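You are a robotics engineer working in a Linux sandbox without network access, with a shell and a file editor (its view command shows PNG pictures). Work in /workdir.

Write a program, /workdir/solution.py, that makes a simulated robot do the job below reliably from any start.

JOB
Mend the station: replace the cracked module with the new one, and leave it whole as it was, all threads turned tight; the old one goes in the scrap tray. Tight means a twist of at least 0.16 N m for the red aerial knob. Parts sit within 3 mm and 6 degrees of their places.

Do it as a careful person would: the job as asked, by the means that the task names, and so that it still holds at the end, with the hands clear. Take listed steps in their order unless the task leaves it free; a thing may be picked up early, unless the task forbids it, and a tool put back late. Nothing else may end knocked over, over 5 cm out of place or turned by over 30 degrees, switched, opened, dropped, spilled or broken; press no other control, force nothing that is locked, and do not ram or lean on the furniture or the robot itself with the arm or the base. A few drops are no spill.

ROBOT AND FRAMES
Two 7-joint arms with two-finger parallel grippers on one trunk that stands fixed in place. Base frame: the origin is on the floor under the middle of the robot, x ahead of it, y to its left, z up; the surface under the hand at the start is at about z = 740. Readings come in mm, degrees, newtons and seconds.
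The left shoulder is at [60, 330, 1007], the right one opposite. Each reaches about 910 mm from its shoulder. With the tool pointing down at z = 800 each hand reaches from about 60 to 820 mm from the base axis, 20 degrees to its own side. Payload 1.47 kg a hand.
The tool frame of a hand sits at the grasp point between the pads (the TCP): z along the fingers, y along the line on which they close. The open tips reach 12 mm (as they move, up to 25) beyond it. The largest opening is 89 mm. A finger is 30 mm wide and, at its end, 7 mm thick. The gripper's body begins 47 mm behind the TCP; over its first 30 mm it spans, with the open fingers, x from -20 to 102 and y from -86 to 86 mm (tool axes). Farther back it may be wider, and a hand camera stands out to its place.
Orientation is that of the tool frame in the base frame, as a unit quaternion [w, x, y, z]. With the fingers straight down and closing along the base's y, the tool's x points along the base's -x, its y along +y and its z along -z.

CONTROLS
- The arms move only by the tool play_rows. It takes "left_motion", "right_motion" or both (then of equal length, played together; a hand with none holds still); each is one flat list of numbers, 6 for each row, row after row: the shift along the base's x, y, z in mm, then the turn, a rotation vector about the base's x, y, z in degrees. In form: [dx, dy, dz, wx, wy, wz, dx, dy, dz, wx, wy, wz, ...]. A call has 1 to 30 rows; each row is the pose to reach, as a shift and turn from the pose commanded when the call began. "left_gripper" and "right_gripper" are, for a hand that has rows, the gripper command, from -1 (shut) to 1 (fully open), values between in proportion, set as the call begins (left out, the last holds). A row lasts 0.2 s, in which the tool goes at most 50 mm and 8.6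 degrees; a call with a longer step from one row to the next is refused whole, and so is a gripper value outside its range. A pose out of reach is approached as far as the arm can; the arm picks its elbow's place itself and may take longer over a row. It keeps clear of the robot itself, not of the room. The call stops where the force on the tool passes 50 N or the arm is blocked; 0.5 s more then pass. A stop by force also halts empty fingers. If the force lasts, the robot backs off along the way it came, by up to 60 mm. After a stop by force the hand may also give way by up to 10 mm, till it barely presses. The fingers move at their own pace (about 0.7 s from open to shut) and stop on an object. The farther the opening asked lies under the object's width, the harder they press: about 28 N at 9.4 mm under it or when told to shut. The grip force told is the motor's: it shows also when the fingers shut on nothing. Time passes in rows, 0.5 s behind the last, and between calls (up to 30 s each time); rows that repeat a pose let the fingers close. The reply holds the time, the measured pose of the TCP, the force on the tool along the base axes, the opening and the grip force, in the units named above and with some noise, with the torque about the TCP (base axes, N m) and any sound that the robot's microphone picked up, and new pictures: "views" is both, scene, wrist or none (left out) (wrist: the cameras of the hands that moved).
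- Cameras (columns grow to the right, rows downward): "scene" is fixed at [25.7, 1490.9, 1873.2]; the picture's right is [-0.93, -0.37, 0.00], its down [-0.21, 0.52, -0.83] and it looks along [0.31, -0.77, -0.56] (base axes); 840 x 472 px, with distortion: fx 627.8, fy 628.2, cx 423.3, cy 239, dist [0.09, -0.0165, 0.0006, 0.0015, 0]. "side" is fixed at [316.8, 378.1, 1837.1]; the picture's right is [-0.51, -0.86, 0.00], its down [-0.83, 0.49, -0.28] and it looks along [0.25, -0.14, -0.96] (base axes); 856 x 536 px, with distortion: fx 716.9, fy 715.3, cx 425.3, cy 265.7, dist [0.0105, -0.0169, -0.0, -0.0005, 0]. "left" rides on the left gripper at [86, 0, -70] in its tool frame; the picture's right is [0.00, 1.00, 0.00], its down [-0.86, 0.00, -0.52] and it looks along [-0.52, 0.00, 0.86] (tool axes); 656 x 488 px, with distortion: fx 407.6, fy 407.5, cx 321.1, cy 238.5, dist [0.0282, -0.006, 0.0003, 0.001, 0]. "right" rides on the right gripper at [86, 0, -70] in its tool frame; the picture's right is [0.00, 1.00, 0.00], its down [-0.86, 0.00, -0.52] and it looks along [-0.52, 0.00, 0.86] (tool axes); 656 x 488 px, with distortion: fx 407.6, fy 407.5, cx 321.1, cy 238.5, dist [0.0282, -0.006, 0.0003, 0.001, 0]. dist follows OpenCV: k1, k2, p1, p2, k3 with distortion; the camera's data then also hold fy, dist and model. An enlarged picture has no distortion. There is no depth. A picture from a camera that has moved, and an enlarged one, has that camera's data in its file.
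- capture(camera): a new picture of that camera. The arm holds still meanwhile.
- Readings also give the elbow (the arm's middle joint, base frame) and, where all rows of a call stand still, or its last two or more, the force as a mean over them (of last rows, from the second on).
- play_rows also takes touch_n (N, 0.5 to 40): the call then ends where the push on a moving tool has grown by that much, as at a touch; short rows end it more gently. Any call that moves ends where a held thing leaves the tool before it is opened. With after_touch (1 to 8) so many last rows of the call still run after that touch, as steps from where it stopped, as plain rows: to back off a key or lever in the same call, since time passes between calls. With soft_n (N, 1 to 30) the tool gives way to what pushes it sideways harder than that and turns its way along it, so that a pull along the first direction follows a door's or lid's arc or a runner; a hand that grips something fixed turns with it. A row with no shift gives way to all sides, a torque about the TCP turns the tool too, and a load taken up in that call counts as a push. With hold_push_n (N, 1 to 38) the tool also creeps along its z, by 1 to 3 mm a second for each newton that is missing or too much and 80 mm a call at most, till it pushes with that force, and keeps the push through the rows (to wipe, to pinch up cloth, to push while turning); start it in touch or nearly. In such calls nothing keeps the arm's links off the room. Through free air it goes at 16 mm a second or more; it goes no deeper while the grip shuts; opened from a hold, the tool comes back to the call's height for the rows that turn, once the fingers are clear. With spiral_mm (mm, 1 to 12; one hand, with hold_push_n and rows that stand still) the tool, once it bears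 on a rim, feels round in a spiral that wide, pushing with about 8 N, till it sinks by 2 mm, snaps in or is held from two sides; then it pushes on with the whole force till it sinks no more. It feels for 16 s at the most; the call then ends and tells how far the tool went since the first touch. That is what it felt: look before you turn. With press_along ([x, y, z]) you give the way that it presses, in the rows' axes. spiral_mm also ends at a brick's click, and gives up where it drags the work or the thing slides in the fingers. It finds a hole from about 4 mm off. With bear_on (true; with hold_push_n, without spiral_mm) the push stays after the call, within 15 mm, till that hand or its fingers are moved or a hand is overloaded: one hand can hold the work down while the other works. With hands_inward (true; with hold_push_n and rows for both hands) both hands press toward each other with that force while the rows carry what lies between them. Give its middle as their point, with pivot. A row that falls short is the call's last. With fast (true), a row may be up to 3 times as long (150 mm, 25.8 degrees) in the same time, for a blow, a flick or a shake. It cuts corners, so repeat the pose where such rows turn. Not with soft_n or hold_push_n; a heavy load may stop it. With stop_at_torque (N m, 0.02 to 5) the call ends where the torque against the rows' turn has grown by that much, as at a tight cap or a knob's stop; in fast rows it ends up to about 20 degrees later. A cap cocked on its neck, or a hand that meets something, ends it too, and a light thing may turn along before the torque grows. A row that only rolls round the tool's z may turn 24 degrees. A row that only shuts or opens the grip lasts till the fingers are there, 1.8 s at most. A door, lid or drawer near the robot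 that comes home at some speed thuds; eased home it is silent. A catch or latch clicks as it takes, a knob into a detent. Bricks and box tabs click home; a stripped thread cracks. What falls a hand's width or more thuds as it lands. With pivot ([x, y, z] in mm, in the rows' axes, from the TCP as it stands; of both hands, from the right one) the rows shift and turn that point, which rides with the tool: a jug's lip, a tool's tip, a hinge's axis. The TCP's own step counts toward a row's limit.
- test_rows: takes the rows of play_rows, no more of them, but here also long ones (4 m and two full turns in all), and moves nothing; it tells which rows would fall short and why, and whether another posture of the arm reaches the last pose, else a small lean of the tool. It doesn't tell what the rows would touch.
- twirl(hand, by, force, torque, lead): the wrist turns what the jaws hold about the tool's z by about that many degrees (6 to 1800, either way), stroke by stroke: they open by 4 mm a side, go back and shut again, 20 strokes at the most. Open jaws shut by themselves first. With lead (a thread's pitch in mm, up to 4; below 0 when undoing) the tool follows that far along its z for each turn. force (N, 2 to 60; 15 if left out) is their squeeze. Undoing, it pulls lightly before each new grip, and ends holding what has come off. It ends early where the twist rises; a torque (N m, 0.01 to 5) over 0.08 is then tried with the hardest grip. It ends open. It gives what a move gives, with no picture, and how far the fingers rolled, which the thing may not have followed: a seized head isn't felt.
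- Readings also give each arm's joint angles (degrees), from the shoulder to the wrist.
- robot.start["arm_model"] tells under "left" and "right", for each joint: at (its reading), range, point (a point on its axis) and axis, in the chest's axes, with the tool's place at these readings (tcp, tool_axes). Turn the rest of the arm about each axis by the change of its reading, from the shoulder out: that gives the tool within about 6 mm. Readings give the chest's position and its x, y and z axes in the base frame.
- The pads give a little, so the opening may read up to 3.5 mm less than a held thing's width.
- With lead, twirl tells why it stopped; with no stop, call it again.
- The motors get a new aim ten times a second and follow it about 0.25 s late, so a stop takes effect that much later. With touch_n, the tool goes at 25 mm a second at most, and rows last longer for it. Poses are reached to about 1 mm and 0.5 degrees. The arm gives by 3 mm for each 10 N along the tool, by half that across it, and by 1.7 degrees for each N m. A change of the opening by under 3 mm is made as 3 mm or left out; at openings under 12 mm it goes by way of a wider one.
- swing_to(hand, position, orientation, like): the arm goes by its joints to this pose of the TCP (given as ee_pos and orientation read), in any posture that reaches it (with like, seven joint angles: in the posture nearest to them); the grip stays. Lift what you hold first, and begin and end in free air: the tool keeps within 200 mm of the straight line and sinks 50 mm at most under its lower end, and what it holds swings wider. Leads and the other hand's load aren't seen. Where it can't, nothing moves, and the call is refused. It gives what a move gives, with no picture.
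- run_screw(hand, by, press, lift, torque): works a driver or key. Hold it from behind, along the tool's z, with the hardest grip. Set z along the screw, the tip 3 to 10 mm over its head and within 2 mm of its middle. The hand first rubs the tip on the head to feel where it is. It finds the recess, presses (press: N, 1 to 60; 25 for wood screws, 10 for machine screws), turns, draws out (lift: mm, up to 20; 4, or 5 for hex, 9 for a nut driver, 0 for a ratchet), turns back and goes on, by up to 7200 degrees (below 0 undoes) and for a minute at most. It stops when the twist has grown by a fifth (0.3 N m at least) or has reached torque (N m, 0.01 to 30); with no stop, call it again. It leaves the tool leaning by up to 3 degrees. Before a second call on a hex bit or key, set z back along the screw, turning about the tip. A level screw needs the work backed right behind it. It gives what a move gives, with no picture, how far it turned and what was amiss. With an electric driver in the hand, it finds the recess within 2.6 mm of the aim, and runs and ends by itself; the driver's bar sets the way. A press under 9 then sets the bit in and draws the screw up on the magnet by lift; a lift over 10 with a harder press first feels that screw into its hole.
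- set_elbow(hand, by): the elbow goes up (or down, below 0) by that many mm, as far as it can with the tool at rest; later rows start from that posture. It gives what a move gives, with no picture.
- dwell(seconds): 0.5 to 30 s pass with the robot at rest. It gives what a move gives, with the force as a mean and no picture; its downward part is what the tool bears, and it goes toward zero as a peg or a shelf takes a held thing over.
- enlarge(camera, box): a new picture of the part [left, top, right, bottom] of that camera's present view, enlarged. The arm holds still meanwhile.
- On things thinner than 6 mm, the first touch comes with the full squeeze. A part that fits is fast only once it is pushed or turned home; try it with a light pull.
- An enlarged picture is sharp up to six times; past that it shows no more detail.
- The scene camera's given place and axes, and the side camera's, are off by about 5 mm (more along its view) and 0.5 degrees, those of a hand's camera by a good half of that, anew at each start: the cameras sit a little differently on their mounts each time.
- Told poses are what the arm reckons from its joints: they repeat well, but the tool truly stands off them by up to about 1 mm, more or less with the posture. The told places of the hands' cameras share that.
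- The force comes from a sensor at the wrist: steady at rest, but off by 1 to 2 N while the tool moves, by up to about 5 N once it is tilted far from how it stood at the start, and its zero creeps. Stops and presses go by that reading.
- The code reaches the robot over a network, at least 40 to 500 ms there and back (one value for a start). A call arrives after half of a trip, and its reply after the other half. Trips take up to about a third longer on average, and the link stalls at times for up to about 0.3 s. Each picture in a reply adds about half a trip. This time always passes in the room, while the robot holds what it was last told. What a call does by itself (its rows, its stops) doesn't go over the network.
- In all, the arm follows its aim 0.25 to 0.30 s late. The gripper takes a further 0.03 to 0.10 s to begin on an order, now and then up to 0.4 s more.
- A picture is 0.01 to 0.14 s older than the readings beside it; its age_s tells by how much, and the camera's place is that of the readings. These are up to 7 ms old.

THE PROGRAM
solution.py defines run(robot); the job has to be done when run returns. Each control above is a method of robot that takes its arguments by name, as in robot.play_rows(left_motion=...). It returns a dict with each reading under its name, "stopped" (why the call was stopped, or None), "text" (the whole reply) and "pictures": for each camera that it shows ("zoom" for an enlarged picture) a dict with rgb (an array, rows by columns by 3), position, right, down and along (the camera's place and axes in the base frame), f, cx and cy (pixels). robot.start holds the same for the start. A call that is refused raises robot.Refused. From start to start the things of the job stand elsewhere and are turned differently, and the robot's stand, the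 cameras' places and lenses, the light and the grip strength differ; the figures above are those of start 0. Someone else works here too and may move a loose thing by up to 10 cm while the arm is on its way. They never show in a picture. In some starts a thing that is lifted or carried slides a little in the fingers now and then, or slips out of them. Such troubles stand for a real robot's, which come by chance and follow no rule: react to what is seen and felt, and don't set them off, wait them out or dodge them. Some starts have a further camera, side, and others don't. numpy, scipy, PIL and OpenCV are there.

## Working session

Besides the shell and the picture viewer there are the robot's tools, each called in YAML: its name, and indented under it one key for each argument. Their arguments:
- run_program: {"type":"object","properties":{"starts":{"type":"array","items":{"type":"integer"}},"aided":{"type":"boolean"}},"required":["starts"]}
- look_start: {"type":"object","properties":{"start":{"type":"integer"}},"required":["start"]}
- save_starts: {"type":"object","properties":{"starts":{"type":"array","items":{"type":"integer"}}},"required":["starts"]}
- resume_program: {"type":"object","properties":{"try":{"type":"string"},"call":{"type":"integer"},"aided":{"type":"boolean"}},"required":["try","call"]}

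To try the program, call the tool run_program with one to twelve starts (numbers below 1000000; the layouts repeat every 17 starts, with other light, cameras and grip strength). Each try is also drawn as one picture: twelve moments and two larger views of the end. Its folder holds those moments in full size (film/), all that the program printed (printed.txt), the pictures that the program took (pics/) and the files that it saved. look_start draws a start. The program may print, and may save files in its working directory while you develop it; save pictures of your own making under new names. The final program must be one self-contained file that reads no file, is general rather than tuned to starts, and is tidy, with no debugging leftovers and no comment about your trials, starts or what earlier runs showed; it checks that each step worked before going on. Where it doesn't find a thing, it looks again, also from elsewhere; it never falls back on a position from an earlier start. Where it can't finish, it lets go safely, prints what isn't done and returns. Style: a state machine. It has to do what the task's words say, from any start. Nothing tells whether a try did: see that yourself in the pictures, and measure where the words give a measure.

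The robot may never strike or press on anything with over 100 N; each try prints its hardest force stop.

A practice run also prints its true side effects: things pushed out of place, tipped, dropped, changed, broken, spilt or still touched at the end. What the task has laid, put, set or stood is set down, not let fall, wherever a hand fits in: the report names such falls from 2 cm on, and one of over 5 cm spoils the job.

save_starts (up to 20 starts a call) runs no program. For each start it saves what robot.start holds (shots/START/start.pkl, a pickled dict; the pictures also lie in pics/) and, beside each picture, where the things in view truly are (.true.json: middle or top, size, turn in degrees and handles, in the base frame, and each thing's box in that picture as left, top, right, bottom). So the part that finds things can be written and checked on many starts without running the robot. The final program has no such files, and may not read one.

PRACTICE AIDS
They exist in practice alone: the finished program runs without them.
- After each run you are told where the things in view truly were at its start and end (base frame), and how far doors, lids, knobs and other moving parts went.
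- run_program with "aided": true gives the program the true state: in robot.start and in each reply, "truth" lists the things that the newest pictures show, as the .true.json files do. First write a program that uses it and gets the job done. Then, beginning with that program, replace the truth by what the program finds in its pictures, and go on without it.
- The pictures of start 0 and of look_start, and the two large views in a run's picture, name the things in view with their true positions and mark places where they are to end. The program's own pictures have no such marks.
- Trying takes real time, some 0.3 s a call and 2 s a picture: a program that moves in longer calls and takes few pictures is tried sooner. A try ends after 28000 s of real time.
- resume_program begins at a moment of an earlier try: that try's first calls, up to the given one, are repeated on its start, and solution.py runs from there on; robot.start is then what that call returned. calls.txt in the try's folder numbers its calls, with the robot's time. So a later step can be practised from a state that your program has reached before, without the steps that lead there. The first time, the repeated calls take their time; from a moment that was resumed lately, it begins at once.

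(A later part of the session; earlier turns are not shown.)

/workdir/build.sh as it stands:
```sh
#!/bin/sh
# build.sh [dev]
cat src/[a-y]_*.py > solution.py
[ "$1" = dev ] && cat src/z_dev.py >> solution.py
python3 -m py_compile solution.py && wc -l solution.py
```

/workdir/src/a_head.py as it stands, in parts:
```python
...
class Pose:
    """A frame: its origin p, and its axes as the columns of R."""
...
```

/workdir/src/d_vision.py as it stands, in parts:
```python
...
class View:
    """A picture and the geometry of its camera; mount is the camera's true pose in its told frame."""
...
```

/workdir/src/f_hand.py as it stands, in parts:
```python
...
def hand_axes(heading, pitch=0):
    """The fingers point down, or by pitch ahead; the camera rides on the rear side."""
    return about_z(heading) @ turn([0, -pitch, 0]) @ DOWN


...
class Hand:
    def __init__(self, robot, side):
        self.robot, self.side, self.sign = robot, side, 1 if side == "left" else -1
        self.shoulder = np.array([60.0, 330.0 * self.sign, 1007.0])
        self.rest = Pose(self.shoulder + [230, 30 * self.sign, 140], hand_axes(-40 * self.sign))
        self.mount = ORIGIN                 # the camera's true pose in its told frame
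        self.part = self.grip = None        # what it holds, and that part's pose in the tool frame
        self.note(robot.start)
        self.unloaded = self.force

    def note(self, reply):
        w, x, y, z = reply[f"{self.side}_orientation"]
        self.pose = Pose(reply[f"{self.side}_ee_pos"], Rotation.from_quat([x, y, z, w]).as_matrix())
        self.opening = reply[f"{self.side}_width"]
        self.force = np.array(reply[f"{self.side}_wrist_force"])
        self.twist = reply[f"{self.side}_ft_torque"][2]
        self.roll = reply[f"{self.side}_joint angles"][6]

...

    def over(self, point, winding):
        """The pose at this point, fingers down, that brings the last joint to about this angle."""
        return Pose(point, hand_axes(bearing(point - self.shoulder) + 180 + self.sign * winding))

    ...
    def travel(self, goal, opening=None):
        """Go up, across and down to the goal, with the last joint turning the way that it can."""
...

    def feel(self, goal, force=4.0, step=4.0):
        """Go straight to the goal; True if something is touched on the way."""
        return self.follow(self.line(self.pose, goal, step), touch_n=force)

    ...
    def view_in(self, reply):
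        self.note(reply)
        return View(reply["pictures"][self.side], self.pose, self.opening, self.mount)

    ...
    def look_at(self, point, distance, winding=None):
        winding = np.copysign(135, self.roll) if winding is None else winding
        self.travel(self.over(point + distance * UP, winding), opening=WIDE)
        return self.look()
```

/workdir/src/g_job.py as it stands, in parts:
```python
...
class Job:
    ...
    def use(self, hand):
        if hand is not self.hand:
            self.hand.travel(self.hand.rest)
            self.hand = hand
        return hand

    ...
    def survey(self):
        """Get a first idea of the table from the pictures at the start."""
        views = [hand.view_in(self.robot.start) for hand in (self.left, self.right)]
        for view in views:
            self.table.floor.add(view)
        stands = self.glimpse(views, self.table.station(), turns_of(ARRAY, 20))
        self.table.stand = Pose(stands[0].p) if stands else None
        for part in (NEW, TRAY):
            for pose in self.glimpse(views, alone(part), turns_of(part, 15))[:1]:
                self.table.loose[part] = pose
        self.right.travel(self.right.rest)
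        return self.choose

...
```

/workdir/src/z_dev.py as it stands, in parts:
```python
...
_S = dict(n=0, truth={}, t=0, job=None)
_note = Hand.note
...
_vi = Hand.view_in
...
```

run_program:
  starts: [0]
  aided: true

```text
start 0: the program ran to its end; ended at 21 s after 5 calls; force stops 0; side effects: none; picture: runs/013_start0/film.png
truly, at the start (base frame, mm): station stand middle [615.0, 272.0, 840.0], turned -93.0 degrees; engine module middle [615.0, 272.0, 795.0], turned -93.0 degrees; new module middle [461.0, 126.0, 768.0], turned -102.0 degrees; habitat ring middle [615.0, 272.0, 860.0], turned -93.0 degrees; crew module middle [615.0, 272.0, 889.0], turned -93.0 degrees; solar array middle [615.0, 272.0, 912.0], turned -93.0 degrees; red aerial knob middle [615.0, 272.0, 938.0], turned -93.0 degrees; cracked module middle [615.0, 272.0, 826.0], turned -93.0 degrees; scrap tray top [569.0, -28.0, 752.0], turned -89.0 degrees
truly, at the end (base frame, mm): station stand middle [615.0, 272.0, 840.0], turned -93.0 degrees; engine module middle [615.0, 272.0, 795.0], turned -93.0 degrees; new module middle [461.0, 126.0, 768.0], turned -102.0 degrees; habitat ring middle [615.0, 272.0, 860.0], turned -93.0 degrees; crew module middle [615.0, 272.0, 889.0], turned -93.0 degrees; solar array middle [615.0, 272.0, 912.0], turned -93.0 degrees; red aerial knob middle [615.0, 272.0, 938.0], turned -93.0 degrees; cracked module middle [615.0, 272.0, 826.0], turned -93.0 degrees; scrap tray top [569.0, -28.0, 752.0], turned -89.0 degrees; station board middle [602.0, 262.0, 744.0], turned -89.0 degrees; station leaflet middle [885.0, 329.0, 873.0], turned -89.0 degrees; scrap tray middle [569.0, -28.0, 761.0], turned -89.0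 degrees
== survey  t=0 call 0
  view 1 (call 0)
  view 2 (call 0)
  #1 11 r n20 [-12.7, -145.4, 1.4, -0.0, -0.0, -141.4]  -> [ 306.3 -176.5 1144.2] h-141 j7 -14/-6 sl209 w88.9 P[ 0.2  0.5 -0.3] T0.0  
  #2 16 r n20 [-13.6, -152.9, 2.5, -0.0, -0.2, -148.8]  -> [ 292.4 -329.5 1147.5] h70 j7 91/111 sl232 w88.9 P[-0.3  0.1  0. ] T-0.01  
  #3 18 r n5 [-2.4, -30.5, -0.5, 0.2, 0.2, -29.8]  -> [ 290.6 -359.6 1146.9] h40 j7 111/133 sl231 w88.9 P[-0.2  0.2  0.1] T0.0  
== measure_station  t=18 call 3
  #4 20 l n10 [183.8, -205.4, -144.7, 0.0, 0.0, -51.3]  -> [ 621.2  267.4 1037. ] h-51 j7 148/135 sl86 w88.9 P[-0.2 -0.2  0.2] T0.0  
Traceback (most recent call last):
  File "solution.py", line 1423, in run
    try: Job(_R(robot)).run()
         ~~~~~~~~~~~~~~~~~~^^
  File "solution.py", line 892, in run
    state = state()
  File "solution.py", line 1412, in g
    return f(self)
  File "solution.py", line 1024, in measure_station
    stand = self.sight_station(self.use(hand).look_at(guess.p, 290), guess, NUDGE)
                               ~~~~~~~~~~~~~~~~~~~~~~^^^^^^^^^^^^^^
  File "solution.py", line 739, in look_at
    return self.look()
           ~~~~~~~~~^^
  File "solution.py", line 734, in look
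    return self.view_in(self.robot.capture(camera=self.side))
           ~~~~~~~~~~~~^^^^^^^^^^^^^^^^^^^^^^^^^^^^^^^^^^^^^^
  File "solution.py", line 1389, in _vi2
    v = _vi(self, reply); _S['n'] += 1; v.n = _S['n']
  File "solution.py", line 730, in view_in
    self.note(reply)
    ~~~~~~~~~^^^^^^^
  File "solution.py", line 1375, in _note2
    _note(self, reply); _S['t'] = reply['t']
    ~~~~~^^^^^^^^^^^^^
  File "solution.py", line 606, in note
    w, x, y, z = reply[f"{self.side}_orientation"]
                 ~~~~~^^^^^^^^^^^^^^^^^^^^^^^^^^^^
KeyError: 'left_orientation'

END robot time 20.5 real 14.79547905921936 calls 5
```

```bash
cd /workdir; wc -l src/*; python3 - <<'E'
s=open('src/f_hand.py').read()
s=s.replace("""        self.rest = Pose(self.shoulder + [230, 30 * self.sign, 140], hand_axes(-40 * self.sign))
""","")
s=s.replace("""        self.note(reply)
        return View(""","""        return View(""")
s=s.replace('''    def over(self, point, winding):
        """The pose at this point, fingers down, that brings the last joint to about this angle."""
''','''    def over(self, point, winding=None):
        """The pose at this point, fingers down, that brings the last joint to about this angle."""
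        winding = np.copysign(135, self.roll) if winding is None else winding
''')
s=s.replace("""        winding = np.copysign(135, self.roll) if winding is None else winding
        self.travel(""","""        self.travel(""")
s=s.replace('''    def feel(self, goal''','''    def withdraw(self):
        self.travel(self.over(self.shoulder + [230, 30 * self.sign, 140]))

    def feel(self, goal''')
open('src/f_hand.py','w').write(s)
s=open('src/g_job.py').read()
s=s.replace("self.hand.travel(self.hand.rest)","self.hand.withdraw()").replace("self.right.travel(self.right.rest)","self.right.withdraw()")
open('src/g_job.py','w').write(s)
s=open('src/z_dev.py').read()
s=s.replace("""    _note(self, reply); _S['t'] = reply['t']
""","""    _note(self, reply); _S['t'] = reply['t']; _tr(reply)
def _tr(reply):
""").replace("    v = _vi(self, reply);","    _tr(reply); v = _vi(self, reply);")
open('src/z_dev.py','w').write(s)
E
./build.sh dev
```

```text
  102 src/a_head.py
  102 src/b_shapes.py
   63 src/c_parts.py
  122 src/d_vision.py
  168 src/e_fitting.py
  184 src/f_hand.py
  625 src/g_job.py
   60 src/z_dev.py
 1426 total
1428 solution.py
```

run_program:
  starts: [0]
  aided: true

```text
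start 0: the program ran to its end; ended at 8 s after 1 calls; force stops 0; side effects: none; picture: runs/014_start0/film.png
truly, at the start (base frame, mm): station stand middle [615.0, 272.0, 840.0], turned -93.0 degrees; engine module middle [615.0, 272.0, 795.0], turned -93.0 degrees; new module middle [461.0, 126.0, 768.0], turned -102.0 degrees; habitat ring middle [615.0, 272.0, 860.0], turned -93.0 degrees; crew module middle [615.0, 272.0, 889.0], turned -93.0 degrees; solar array middle [615.0, 272.0, 912.0], turned -93.0 degrees; red aerial knob middle [615.0, 272.0, 938.0], turned -93.0 degrees; cracked module middle [615.0, 272.0, 826.0], turned -93.0 degrees; scrap tray top [569.0, -28.0, 752.0], turned -89.0 degrees
truly, at the end (base frame, mm): station stand middle [615.0, 272.0, 840.0], turned -93.0 degrees; engine module middle [615.0, 272.0, 795.0], turned -93.0 degrees; new module middle [461.0, 126.0, 768.0], turned -102.0 degrees; habitat ring middle [615.0, 272.0, 860.0], turned -93.0 degrees; crew module middle [615.0, 272.0, 889.0], turned -93.0 degrees; solar array middle [615.0, 272.0, 912.0], turned -93.0 degrees; red aerial knob middle [615.0, 272.0, 938.0], turned -93.0 degrees; cracked module middle [615.0, 272.0, 826.0], turned -93.0 degrees; scrap tray top [569.0, -28.0, 752.0], turned -89.0 degrees
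== survey  t=0 call 0
  view 1 (call 0)
  view 2 (call 0)
  #1 8 r n11 [-28.8, -329.1, 3.2, 0.0, 0.0, -52.4]  -> [ 311.9 -118.4 1143.4] h-14 j7 -126/-126 sl189 w88.9 P[0.  0.1 0. ] T0.0 stopped in row 5 (right hand): the arm was blocked (forearm  ['the right forearm leant on something, up to 21 N', 'stops so far: 1']
Setback in survey: the right arm was stopped: stopped in row 5 (right hand): the arm was blocked (forearm on something outside); the commanded pose is now the measured one
== recover  t=8 call 1
ABORT
END robot time 7.9 real 8.98784852027893 calls 1
```

```bash
cd /workdir && ls && cat build.sh && wc -l src/*.py && cat src/a_head.py src/b_shapes.py src/c_parts.py
```

```text
__pycache__
build.sh
dev_geom.py
dev_truth.py
geom.pkl
geom0.py
geom1.py
geom2.py
mont.py
pics
runs
shots
solution.py
src
start0
summ.py
v
xlib.py
#!/bin/sh
# build.sh [dev]
cat src/[a-y]_*.py > solution.py
[ "$1" = dev ] && cat src/z_dev.py >> solution.py
python3 -m py_compile solution.py && wc -l solution.py
  102 src/a_head.py
  102 src/b_shapes.py
   63 src/c_parts.py
  122 src/d_vision.py
  168 src/e_fitting.py
  185 src/f_hand.py
  625 src/g_job.py
   61 src/z_dev.py
 1428 total
"""Mend the model space station: swap the cracked module for the new one.

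The parts are threaded on the rod of a stand and clamped by the red aerial knob.  The left hand
unscrews the knob, lifts the parts off and parks them, scraps the cracked module, threads the new
one and the parked parts back on, and screws the knob tight.  The right hand helps where the left
one cannot reach.  Things are found by fitting their outlines to the pictures of the hand cameras.
All lengths are in mm, angles in degrees, forces in N.
"""
from collections import namedtuple
from dataclasses import dataclass

import cv2
import numpy as np
from scipy.optimize import least_squares
from scipy.spatial.transform import Rotation

UP = np.array([0.0, 0.0, 1.0])
TABLE_Z, BOARD_Z = 740.0, 748.0


# ----------------------------------------------------------------------------- geometry

def turn(vector):
    """The rotation matrix of a rotation vector."""
    return Rotation.from_rotvec(np.asarray(vector, float), degrees=True).as_matrix()


def turn_vector(matrix):
    return Rotation.from_matrix(matrix).as_rotvec(degrees=True)


def about_z(angle):
    return turn(angle * UP)


def unit(v):
    return v / np.maximum(np.linalg.norm(v, axis=-1, keepdims=True), 1e-9)


def wrap(angle, period=360.0):
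    return (angle + period / 2) % period - period / 2


def bearing(v):
    return float(np.degrees(np.arctan2(v[1], v[0])))


def apart(a, b):
    """The distance of two points as seen from above."""
    return float(np.hypot(a[0] - b[0], a[1] - b[1]))


def leaning_to(axis):
    """The shortest rotation that takes the vertical to this axis."""
    side = np.cross(UP, axis)
    return turn(unit(side) * np.degrees(np.arctan2(np.linalg.norm(side), axis[2])))


class Pose:
    """A frame: its origin p, and its axes as the columns of R."""

    def __init__(self, p, R=None):
        self.p = np.array(p, float)
        self.R = np.eye(3) if R is None else np.array(R, float)

    def __matmul__(self, other):
        return Pose(self.outer(other.p), self.R @ other.R)

    def inverse(self):
        return Pose(-self.R.T @ self.p, self.R.T)

    def outer(self, points):
        return np.asarray(points) @ self.R.T + self.p

    def inner(self, points):
        return (np.asarray(points) - self.p) @ self.R

    def shifted(self, shift):
        return Pose(self.p + shift, self.R)

    def raised(self, height):
        return self.shifted(height * UP)

    def at_height(self, z):
        return self.raised(z - self.p[2])

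    def turned(self, angle):
        return Pose(self.p, about_z(angle) @ self.R)

    @property
    def yaw(self):
        return bearing(self.R[:, 0])

    @property
    def lean(self):
        return float(np.degrees(np.arccos(np.clip(self.R[2, 2], -1, 1))))


ORIGIN = Pose([0, 0, 0])



# ----------------------------------------------------------------------------- shapes
# A shape gives the edges that an eye would see on it (points and tangents, in its own frame),
# and tells which points lie inside it, so that hidden edges can be left out.

def line_points(a, b, spacing):
    a, b = np.asarray(a, float), np.asarray(b, float)
    n = max(2, int(np.linalg.norm(b - a) / spacing))
    return a + np.outer((np.arange(n) + 0.5) / n, b - a), np.tile(unit(b - a), (n, 1))


def circle_directions(radius, spacing):
    angles = np.linspace(0, 2 * np.pi, max(12, int(2 * np.pi * radius / spacing)), endpoint=False)
    radial = np.stack([np.cos(angles), np.sin(angles), 0 * angles], 1)
    return radial, np.cross(UP, radial)


class Turned:
    """A solid of revolution: (radius, z) from foot to top.  A smooth one shows its outline only."""

    def __init__(self, profile, lines=(), bore=None, smooth=False, spacing=2.5, frame=ORIGIN):
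        self.profile = np.array(profile, float)
        self.smooth, self.spacing, self.frame = smooth, spacing, frame
        steps = np.diff(self.profile, axis=0)
        normals = [(0, -1), *unit(np.stack([steps[:, 1], -steps[:, 0]], 1)), (0, 1)]
        self.circles = [(r, z, normals[i:i + 2]) for i, (r, z) in enumerate(self.profile)]
        self.circles += [(self.radius_at(z), z, [(1, 0)]) for z in lines]
        if bore:
            self.circles += [(bore, self.profile[0, 1], [(0, -1)]), (bore, self.profile[-1, 1], [(0, 1)])]

    def radius_at(self, z):
        return np.interp(z, self.profile[:, 1], self.profile[:, 0], left=0, right=0)

    def edges(self, eye):
        eye, found = self.frame.inner(eye), []
        for r, z, normals in self.circles:
            radial, tangents = circle_directions(r, self.spacing)
            points = r * radial + z * UP
            sight = unit(eye - points)
            facing = np.array([np.sum((nr * radial + nz * UP) * sight, 1) for nr, nz in normals])
            seen = (facing.max(0) > 0.1) & ((facing.min(0) < 0) | (not self.smooth))
            found.append((points[seen], tangents[seen]))
        for (r0, z0), (r1, z1) in zip(self.profile, self.profile[1:]):
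            cosine = (r0 + (r1 - r0) / (z1 - z0) * (eye[2] - z0)) / max(np.hypot(eye[0], eye[1]), 1e-6)
            if abs(cosine) < 1 and z1 - z0 > 3.5:
                for angle in np.arctan2(eye[1], eye[0]) + np.array([-1, 1]) * np.arccos(cosine):
                    radial = np.array([np.cos(angle), np.sin(angle), 0])
                    found.append(line_points(r0 * radial + z0 * UP, r1 * radial + z1 * UP, self.spacing))
        return [(self.frame.outer(p), t @ self.frame.R.T) for p, t in found]

    def holds(self, points):
        p = self.frame.inner(points)
        return np.hypot(p[..., 0], p[..., 1]) < self.radius_at(p[..., 2]) - 0.3


class Torus:
    """A ring round the z axis, with painted lines at given angles above its outer equator."""

    def __init__(self, radius, tube, z, lines=(), spacing=5.0):
        self.radius, self.tube, self.z, self.lines, self.spacing = radius, tube, z, lines, spacing

    def edges(self, eye):
        radial, tangents = circle_directions(self.radius, self.spacing)
        middles = self.radius * radial + self.z * UP
        out, up = np.sum((eye - middles) * radial, 1), eye[2] - self.z
        toward = np.arctan2(up, out)
        spread = np.arccos(np.clip(self.tube / np.hypot(out, up), -1, 1))
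        found = []
        for angles in [toward + spread, toward - spread, *(np.radians(a) + 0 * toward for a in self.lines)]:
            normals = np.cos(angles)[:, None] * radial + np.sin(angles)[:, None] * UP
            points = middles + self.tube * normals
            seen = np.sum(normals * unit(eye - points), 1) > (-1 if len(found) < 2 else 0.25)
            found.append((points[seen], unit(np.roll(points, -1, 0) - np.roll(points, 1, 0))[seen]))
        return found

    def holds(self, p):
        return np.hypot(np.hypot(p[..., 0], p[..., 1]) - self.radius, p[..., 2] - self.z) < self.tube - 0.3


class Slab:
    """A box that hangs under its top face; of its edges, those of the face in view are used."""

    def __init__(self, middle, length, width, depth, corner=0.0, spacing=4.0):
        self.frame, self.half, self.depth = Pose(middle), np.array([length, width]) / 2, depth
        self.corner, self.spacing = corner, spacing

    def edges(self, eye):
        z = 0 if self.frame.inner(eye)[2] > 0 else -self.depth
        corners = self.frame.outer([[*(self.half * s), z] for s in ([1, 1], [-1, 1], [-1, -1], [1, -1])])
        return [line_points(a + self.corner * unit(b - a), b - self.corner * unit(b - a), self.spacing)
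                for a, b in zip(corners, np.roll(corners, 1, 0))]

    def holds(self, points):
        p = self.frame.inner(points)
        return np.all(np.abs(p[..., :2]) < self.half - 0.3, -1) & (p[..., 2] < -0.3) & (p[..., 2] > -self.depth)


def chamfered(radius, height, chamfer, **more):
    return Turned([(radius - chamfer, 0), (radius, chamfer), (radius, height - chamfer), (radius - chamfer, height)],
                  **more)



# ----------------------------------------------------------------------------- the things of the job
# Each has its own frame: the origin in the middle of its foot, z up.

@dataclass(eq=False)
class Part:
    name: str
    shapes: list
    core: np.ndarray        # points inside it, where a picture must show its paint
    hue: float              # of that paint; None for white and grey
    radius: float
    height: float
    period: float = 0       # the turn after which it looks the same again; 0 for a round part
    seat: float = 0         # the height of its foot over the foot of the stand
    width: float = 0        # where it is gripped
    hold: float = 0         # the height at which the pads take it
    jaws: tuple = tuple(range(0, 360, 10))    # the headings at which the fingers fit
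    pitches: tuple = (0,)   # the leans of the hand with which it can go on the rod


def loop(radius, z, count=8):
    return np.array([about_z(angle) @ [radius, 0, z] for angle in np.arange(count) * 360 / count])


def spoke(angle):
    return Turned([(3.5, 10), (3.5, 70)], smooth=True, frame=Pose([0, 0, 9], about_z(angle) @ turn([0, 90, 0])))


def wing(side):
    """The boom, the panel and the cells within its frame."""
    return [Slab([side * 22, 0, 7], 16, 6, 6, spacing=2.0), Slab([side * 66.5, 0, 5.5], 75, 40, 3),
            Slab([side * 66.5, 0, 5.5], 73, 37.4, 0)]


def module(name, hue):
    shape = chamfered(23, 40, 3, lines=(7.65, 10.3, 29.5, 32.1), bore=BORE)
    return Part(name, [shape], loop(13, 22), hue, 23, 40, seat=58, width=46, hold=23.7, pitches=(35,))


BORE, ROD_TIP, PITCH = 5.9, 185.0, 1.5
RED, ORANGE, YELLOW, WOOD, BLUE = -7, -33, -70, -76, 107

STAND = Part("stand", [Turned([(60, 0), (60, 12), (59, 13)], spacing=5), Turned([(12, 14), (9, 36)]),
                       Turned([(3.8, 36), (3.8, 182.5), (2.9, ROD_TIP)])], loop(45, 7), None, 60, 13)
ENGINE = Part("engine", [chamfered(20, 22, 3, bore=BORE)], loop(10, 11), None, 20, 22, seat=36)
CRACKED, NEW = module("cracked module", YELLOW), module("new module", None)
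RING = Part("habitat ring", [chamfered(16, 30, 3, bore=BORE), Torus(72, 9, 9, (18, 54)), *map(spoke, range(0, 360, 90))],
            loop(70, 9, 16), None, 81, 30, period=90, seat=98, width=32, hold=31, jaws=(45, 135, 225, 315), pitches=(0, 12))
CREW = Part("crew module", [chamfered(18, 26, 3, lines=(11, 15), bore=BORE)], loop(11, 19), ORANGE, 18, 26,
            seat=128, width=36, hold=15.5)
ARRAY = Part("solar array", [chamfered(15, 20, 3, bore=BORE), *wing(-1), *wing(1)],
             np.array([[x, y, 5] for x in (-90, -71, -43, 43, 71, 90) for y in (-5, 5)]), BLUE, 106, 20,
             period=180, seat=154, width=30, hold=15, jaws=(0, 180))
KNOB = Part("aerial knob", [Turned([(13.8, 0), (13.8, 14)], spacing=1.5), Turned([(2, 21), (1.5, 32)], spacing=1.0),
                            Turned([(13.8, 14), (7.5, 20), (2, 22)], smooth=True, spacing=1.5)],
            loop(7, 9), RED, 14, 33, seat=174, width=28, hold=15)
TRAY = Part("scrap tray", [Slab([0, 0, 26], 120, 100, 22, corner=10), Slab([0, 0, 1], 116, 96, 0, corner=10)],
            np.array([[x, y, 13] for x in (-45, 0, 45) for y in (-35, 0, 35)]), RED, 75, 26, period=180)
TRAY_FLOOR = 4.0

BROKEN = [STAND, ENGINE, CRACKED, RING, CREW, ARRAY, KNOB]
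MENDED = [STAND, ENGINE, NEW, RING, CREW, ARRAY, KNOB]
```

```bash
cd /workdir && cat src/d_vision.py src/e_fitting.py
```

```text
# ----------------------------------------------------------------------------- pictures

FINGER_REACH = ([0, 15, 36, 46, 60, 75, 89], [24.5, 25.3, 24.4, 23.5, 20.9, 17.2, 12.3])
BINS = 8


def finger_reach(opening):
    """How far the finger tips stand beyond the tool point at this opening."""
    return float(np.interp(opening, *FINGER_REACH))


def box_corners(xs, ys, zs):
    return np.array([[x, y, z] for x in xs for y in ys for z in zs], float)


def finger_boxes(opening):
    """The corners of the boxes that enclose each finger and its links, in the tool frame."""
    gap, tip = opening / 2, finger_reach(opening)
    return [box_corners((-half, half), (side * (gap + y0), side * (gap + y1)), (tip - z0, tip - z1))
            for side in (-1, 1)
            for half, y0, y1, z0, z1 in ((15.5, 0, 7.5, 0, 24), (16.5, 0, 13, 20, 44), (20, 2, 30, 42, 66))]


class View:
    """A picture and the geometry of its camera; mount is the camera's true pose in its told frame."""

    def __init__(self, picture, tool=None, opening=None, mount=None):
        self.rgb = np.asarray(picture["rgb"])
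        self.size = np.array(self.rgb.shape[1::-1])
        axes = np.stack([picture["right"], picture["down"], picture["along"]], 1)
        self.told = Pose(picture["position"], Rotation.from_matrix(axes).as_matrix())
        self.camera = self.told @ mount if mount else self.told
        self.focal = np.array([picture["f"], picture.get("fy", picture["f"])])
        self.middle = np.array([picture["cx"], picture["cy"]])
        self.dist = picture.get("dist", np.zeros(5))
        self.tool, self.opening = tool, opening
        self.smooth = cv2.GaussianBlur(self.rgb.astype(np.float32) + 20, (0, 0), 0.8)
        self.log = np.log(self.smooth)
        self.tint = self.log[..., [0, 2]] - self.log[..., [1]]
        self.edge_maps = {}
        self.usable = np.ones(self.rgb.shape[:2], np.uint8)
        if tool:
            for corners in finger_boxes(opening):
                cv2.fillConvexPoly(self.usable, cv2.convexHull(self.project(tool.outer(corners)).astype(np.int32)), 0)

    def project(self, points):
        p = self.camera.inner(points)
        depth = np.maximum(p[..., 2], 1.0)
        x, y = np.clip(p[..., 0] / depth, -2, 2), np.clip(p[..., 1] / depth, -2, 2)
        k1, k2, p1, p2, k3 = self.dist
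        r2 = np.minimum(x * x + y * y, 2.0)
        gain = 1 + r2 * (k1 + r2 * (k2 + r2 * k3))
        bent = np.stack([x * gain + 2 * p1 * x * y + p2 * (r2 + 2 * x * x),
                         y * gain + p1 * (r2 + 2 * y * y) + 2 * p2 * x * y], -1)
        return np.where(p[..., 2:] > 1, bent * self.focal + self.middle, -1e3)

    def cells(self, pixels):
        """The row and column of each pixel, and whether it lies in the picture."""
        inside = np.all((pixels > 2) & (pixels < self.size - 3), -1)
        cells = np.rint(np.clip(pixels, 0, self.size - 1)).astype(int)
        return cells[..., 1], cells[..., 0], inside

    def shows(self, points):
        rows, columns, inside = self.cells(self.project(points))
        return inside & (self.usable[rows, columns] > 0)

    def scale(self, point):
        """Pixels per mm at this point."""
        return self.focal[0] / max(self.camera.inner(point)[2], 30.0)

    def painted(self, points, hue):
        """Whether the picture shows paint of this hue at each point."""
        rows, columns, inside = self.cells(self.project(points))
        red, blue = np.moveaxis(self.tint[rows, columns], -1, 0)
        if hue is None:
            match = np.hypot(red, blue) < 0.25
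        else:
            match = (np.hypot(red, blue) > 0.2) & (np.abs(wrap(np.degrees(np.arctan2(blue, red)) - hue)) < 20)
        return match & inside & (self.usable[rows, columns] > 0)

    def edge_map(self, blur):
        """For each direction and pixel, how much more of an edge there is than in the neighbourhood."""
        if blur not in self.edge_maps:
            gx, gy = (cv2.Sobel(self.log, cv2.CV_32F, *d, ksize=3) / 8 for d in ((1, 0), (0, 1)))
            c, s = np.sum(gx * gx - gy * gy, 2), np.sum(2 * gx * gy, 2)
            power = np.hypot(c, s) + 1e-9
            strength = power / (power + 0.05 ** 2)
            maps = []
            for angle in np.arange(BINS) * 2 * np.pi / BINS:
                edge = (strength * np.maximum((c * np.cos(angle) + s * np.sin(angle)) / power, 0) ** 2).astype("f4")
                maps.append(cv2.GaussianBlur(edge, (0, 0), blur) - cv2.blur(edge, (int(6 * blur) + 13,) * 2))
            self.edge_maps[blur] = np.array(maps) * self.usable
        return self.edge_maps[blur]

    def edge_scores(self, points, tangents, moved, blur):
        """How well edges lie on those of the picture, for each of many moved copies of their points."""
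        normals = self.normals(points, tangents)
        bins = np.rint(np.arctan2(normals[:, 1], normals[:, 0]) * BINS / np.pi).astype(int) % BINS
        rows, columns, inside = self.cells(self.project(moved))
        return np.mean(self.edge_map(blur)[bins, rows, columns] * inside, 1)

    def normals(self, points, tangents):
        along = unit(self.project(points + 0.1 * tangents) - self.project(points))
        return np.stack([-along[:, 1], along[:, 0]], 1)

    def nearest_edges(self, pixels, normals, reach):
        """Along each normal, the offset to the most likely edge, and that edge's weight (0: none)."""
        offsets = np.arange(-np.ceil(reach) - 2, np.ceil(reach) + 2.1, 0.5)
        along = np.stack([normals[:, 1], -normals[:, 0]], 1)
        grid = pixels[:, None] + offsets[None, :, None] * normals[:, None]
        strips = np.mean([cv2.remap(self.smooth, (grid + k * along[:, None]).astype("f4"), None, cv2.INTER_LINEAR,
                                    borderMode=cv2.BORDER_REPLICATE) for k in (-1.5, 0, 1.5)], 0)
        slope = np.linalg.norm(strips[:, 2:] - strips[:, :-2], axis=2)
        before, here, after, offsets = slope[:, :-2], slope[:, 1:-1], slope[:, 2:], offsets[2:-2]
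        contrast = here / strips[:, 2:-2].mean(2)
        strength = np.where((here >= before) & (here > after) & (contrast > 0.018), contrast / (contrast + 0.05), 0)
        best = np.argmax(strength * np.exp(-0.5 * (offsets / (0.6 * reach)) ** 2), 1)
        pick = np.arange(len(best)), best
        fine = 0.25 * (after[pick] - before[pick]) / np.maximum(2 * here[pick] - after[pick] - before[pick], 1e-6)
        return offsets[best] + np.clip(fine, -0.25, 0.25), strength[pick]


# ----------------------------------------------------------------------------- finding things
# A body is a list of (part, pose) in the body's own frame.  A doubt is six numbers: how far the
# body may be shifted along, and turned about, each of three axes.

Fit = namedtuple("Fit", "pose quality")


def alone(part):
    return [(part, ORIGIN)]


def placed(body, pose):
    return [(shape, pose @ place) for part, place in body for shape in part.shapes]


def hidden(points, eye, solids):
    """Which of the points the solids hide from the eye."""
    steps = np.concatenate([np.arange(1.0, 40, 1.5), np.arange(40.0, 200, 2.5)])
    rays = points[:, None] + unit(eye - points)[:, None] * steps[:, None]
    covered = np.zeros(len(points), bool)
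    for shape, pose in solids:
        covered[~covered] = shape.holds(pose.inner(rays[~covered])).any(1)
    return covered


def visible_edges(view, body, pose, others=(), most=700):
    """The points and tangents of a body's edges that this view should show."""
    solids, eye = placed(body, pose), view.camera.p
    pieces = [(at.outer(p), t @ at.R.T) for shape, at in solids for p, t in shape.edges(at.inner(eye))]
    points, tangents = (np.concatenate(column) for column in zip(*pieces))
    keep = np.flatnonzero(view.shows(points))
    keep = keep[::1 + len(keep) // most]
    keep = keep[~hidden(points[keep], eye, solids + list(others))]
    return points[keep], tangents[keep]


def paint_share(view, body, pose, shifts=np.zeros((1, 3))):
    """For each shift of a body, the share of its paint that the picture shows in the right places."""
    coloured = [(part, place) for part, place in body if part.hue is not None] or body
    return np.mean([view.painted((pose @ place).outer(part.core) + shifts[:, None], part.hue).mean(1)
                    for part, place in coloured], 0)


def shift_grid(half_x, half_y, step):
    xs, ys = (np.linspace(-half, half, 2 * int(np.ceil(half / step)) + 1) for half in (half_x, half_y))
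    return np.stack(np.meshgrid(xs, ys, 0.0), -1).reshape(-1, 3)


def candidates(view, body, guess, radius, turns=(0,), others=()):
    """Rough fits of a body up to radius beside the guess, the best first and no two in one place."""
    found, grid = [], shift_grid(radius, radius, 6)
    for angle in turns:
        pose = guess.turned(angle)
        likely = grid[paint_share(view, body, pose, grid) >= 0.45]
        tiles = np.rint(likely / 80)
        for tile in np.unique(tiles, axis=0):
            inside = likely[np.all(tiles == tile, 1)]
            middle = pose.shifted((inside.min(0) + inside.max(0)) / 2)
            points, tangents = visible_edges(view, body, middle, others, most=250)
            if len(points) >= 20:
                shifts = shift_grid(*np.ptp(inside, axis=0)[:2] / 2 + 3, 2.5 / view.scale(middle.p))
                scores = view.edge_scores(points, tangents, points + shifts[:, None], 2.0)
                best = middle.shifted(shifts[np.argmax(scores)])
                found.append(Fit(best, scores.max() * paint_share(view, body, best)[0] ** 0.5))
    found.sort(key=lambda fit: -fit.quality)
    return [fit for i, fit in enumerate(found) if all(apart(fit.pose.p, other.pose.p) > 15 for other in found[:i])]


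def anneal(view, body, pose, doubt, others, axes, random):
    """The pose within the doubt that lays the edges best, by drawing ever closer round the good ones."""
    points, tangents = visible_edges(view, body, pose, others, most=250)
    if len(points) < 20:
        return pose
    pivot = Pose(points.mean(0), axes)
    own, draws = pivot.inner(points), random.uniform(-1, 1, (2500, 6))
    for blur, spread in ((4.0, 0.2), (4.0, 0.12), (2.0, 0.07), (2.0, 0.04), (1.0, 0.02), (1.0, 0.0)):
        motions = draws * doubt
        moved = pivot.outer(own @ turn(-motions[:, 3:]) + motions[:, None, :3])
        best = np.argsort(-view.edge_scores(points, tangents, moved, blur))[:40]
        draws = np.clip(np.tile(draws[best], (20, 1)) + random.normal(0, spread, (800, 6)), -1, 1)
    return pivot @ Pose(motions[best[0], :3], turn(motions[best[0], 3:])) @ pivot.inverse() @ pose


def motion_slopes(view, points, normals, frame):
    """How far each edge moves across itself in the picture per mm and degree of a motion in frame."""
    here = view.project(points)
    slope = np.stack([np.sum((view.project(points + 0.05 * e) - here) * normals, 1) / 0.05 for e in frame.R.T], 1)
    return np.hstack([slope, np.radians(np.cross(frame.inner(points), slope))])


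def tukey(residuals, limit):
    return np.maximum(1 - (residuals / limit) ** 2, 0) ** 2


def refine(view, body, pose, doubt, others, axes):
    """Pull a body's edges onto the nearest ones of the picture; the quality is the share that meet one."""
    moved = np.zeros(6)
    for i, reach in enumerate((4, 3, 2, 1.5, 1.5)):
        if i % 2 == 0:
            points, tangents = visible_edges(view, body, pose, others)
            if len(points) < 20:
                return Fit(pose, 0.0)
            own_points, own_tangents = pose.inner(points), tangents @ pose.R
        points = pose.outer(own_points)
        normals = view.normals(points, own_tangents @ pose.R.T)
        offsets, strengths = view.nearest_edges(view.project(points), normals, reach)
        slopes = motion_slopes(view, points, normals, Pose(pose.p, axes)) * doubt
        step = np.zeros(6)
        for limit in (1.6 * reach, reach, 0.8 * reach):
            weighted = slopes.T * (strengths * tukey(offsets - slopes @ step, limit))
            step = np.linalg.solve(weighted @ slopes + 8 * np.eye(6), weighted @ offsets - 8 * moved)
        moved += step
        pose = Pose(pose.p + axes @ (step * doubt)[:3], turn(axes @ (step * doubt)[3:]) @ pose.R)
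    met = (strengths > 0) * tukey(offsets - slopes @ step, 1.6) * np.minimum(1.5 * strengths + 0.2, 1)
    return Fit(pose, float(met.mean()))


def fit_near(view, body, guess, doubt, others=(), axes=np.eye(3)):
    """The best fit of a body within the doubt round the guess."""
    doubt, random = np.array(doubt, float), np.random.default_rng(0)
    starts = [guess, *(anneal(view, body, guess, doubt, others, axes, random) for _ in range(3))]
    return max((refine(view, body, start, doubt, others, axes) for start in starts), key=lambda fit: fit.quality)


def calibrate(sightings, body, mount):
    """The camera's mount and the body's place that agree best with its fits, given as (view, pose)."""
    seen = []
    for view, pose in sightings:
        points, tangents = visible_edges(view, body, pose, most=300)
        seen.append((view, pose.inner(points), view.project(points), view.normals(points, tangents)))
    start = Pose([*np.mean([pose.p[:2] for view, pose in sightings], 0), BOARD_Z])

    def residuals(x):
        misfits = [x / [3, 3, 3, 0.3, 0.3, 0.3, 20, 20, 0.2, 0.5]]
        for view, own, pixels, normals in seen:
            view.camera = view.told @ Pose(x[:3], turn(x[3:6]))
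            misses = view.project(start.shifted(x[6:9]).turned(x[9]).outer(own)) - pixels
            misfits.append(0.3 * np.sum(misses * normals, 1))
        return np.concatenate(misfits)

    x = least_squares(residuals, np.r_[mount.p, turn_vector(mount.R), np.zeros(4)], diff_step=None).x
    residuals(x)
    return Pose(x[:3], turn(x[3:6])), start.shifted(x[6:9])


class Floor:
    """A map of the table: how far the surface has been seen to be plain and bare round each place."""
    CELL, CORNER, SHAPE = 5.0, np.array([250.0, -500.0]), (130, 270)

    def __init__(self):
        xy = self.CORNER + self.CELL * np.moveaxis(np.indices(self.SHAPE), 0, -1)
        self.places = np.dstack([xy, np.full(self.SHAPE, (TABLE_Z + BOARD_Z) / 2)])
        self.bare = np.zeros(self.SHAPE)

    def add(self, view):
        patch = cv2.remap(cv2.GaussianBlur(view.log, (0, 0), 1.5), view.project(self.places).astype("f4"), None,
                          cv2.INTER_LINEAR, borderMode=cv2.BORDER_REPLICATE)
        detail = patch - cv2.GaussianBlur(patch, (0, 0), 1.5)
        plain = (np.abs(detail.mean(2)) < 0.06) & (np.abs(detail[..., 0] - detail[..., 2]) < 0.035)
        plain &= view.shows(self.places) & (view.painted(self.places, None) | view.painted(self.places, WOOD))
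        plain[[0, -1]] = plain[:, [0, -1]] = False
        self.bare = np.maximum(self.bare, self.CELL * cv2.distanceTransform(plain.astype(np.uint8), cv2.DIST_L2, 5))

    def room(self, points):
        cells = np.clip(np.rint((points[..., :2] - self.CORNER) / self.CELL).astype(int), 0, np.array(self.SHAPE) - 1)
        return self.bare[cells[..., 0], cells[..., 1]]
```

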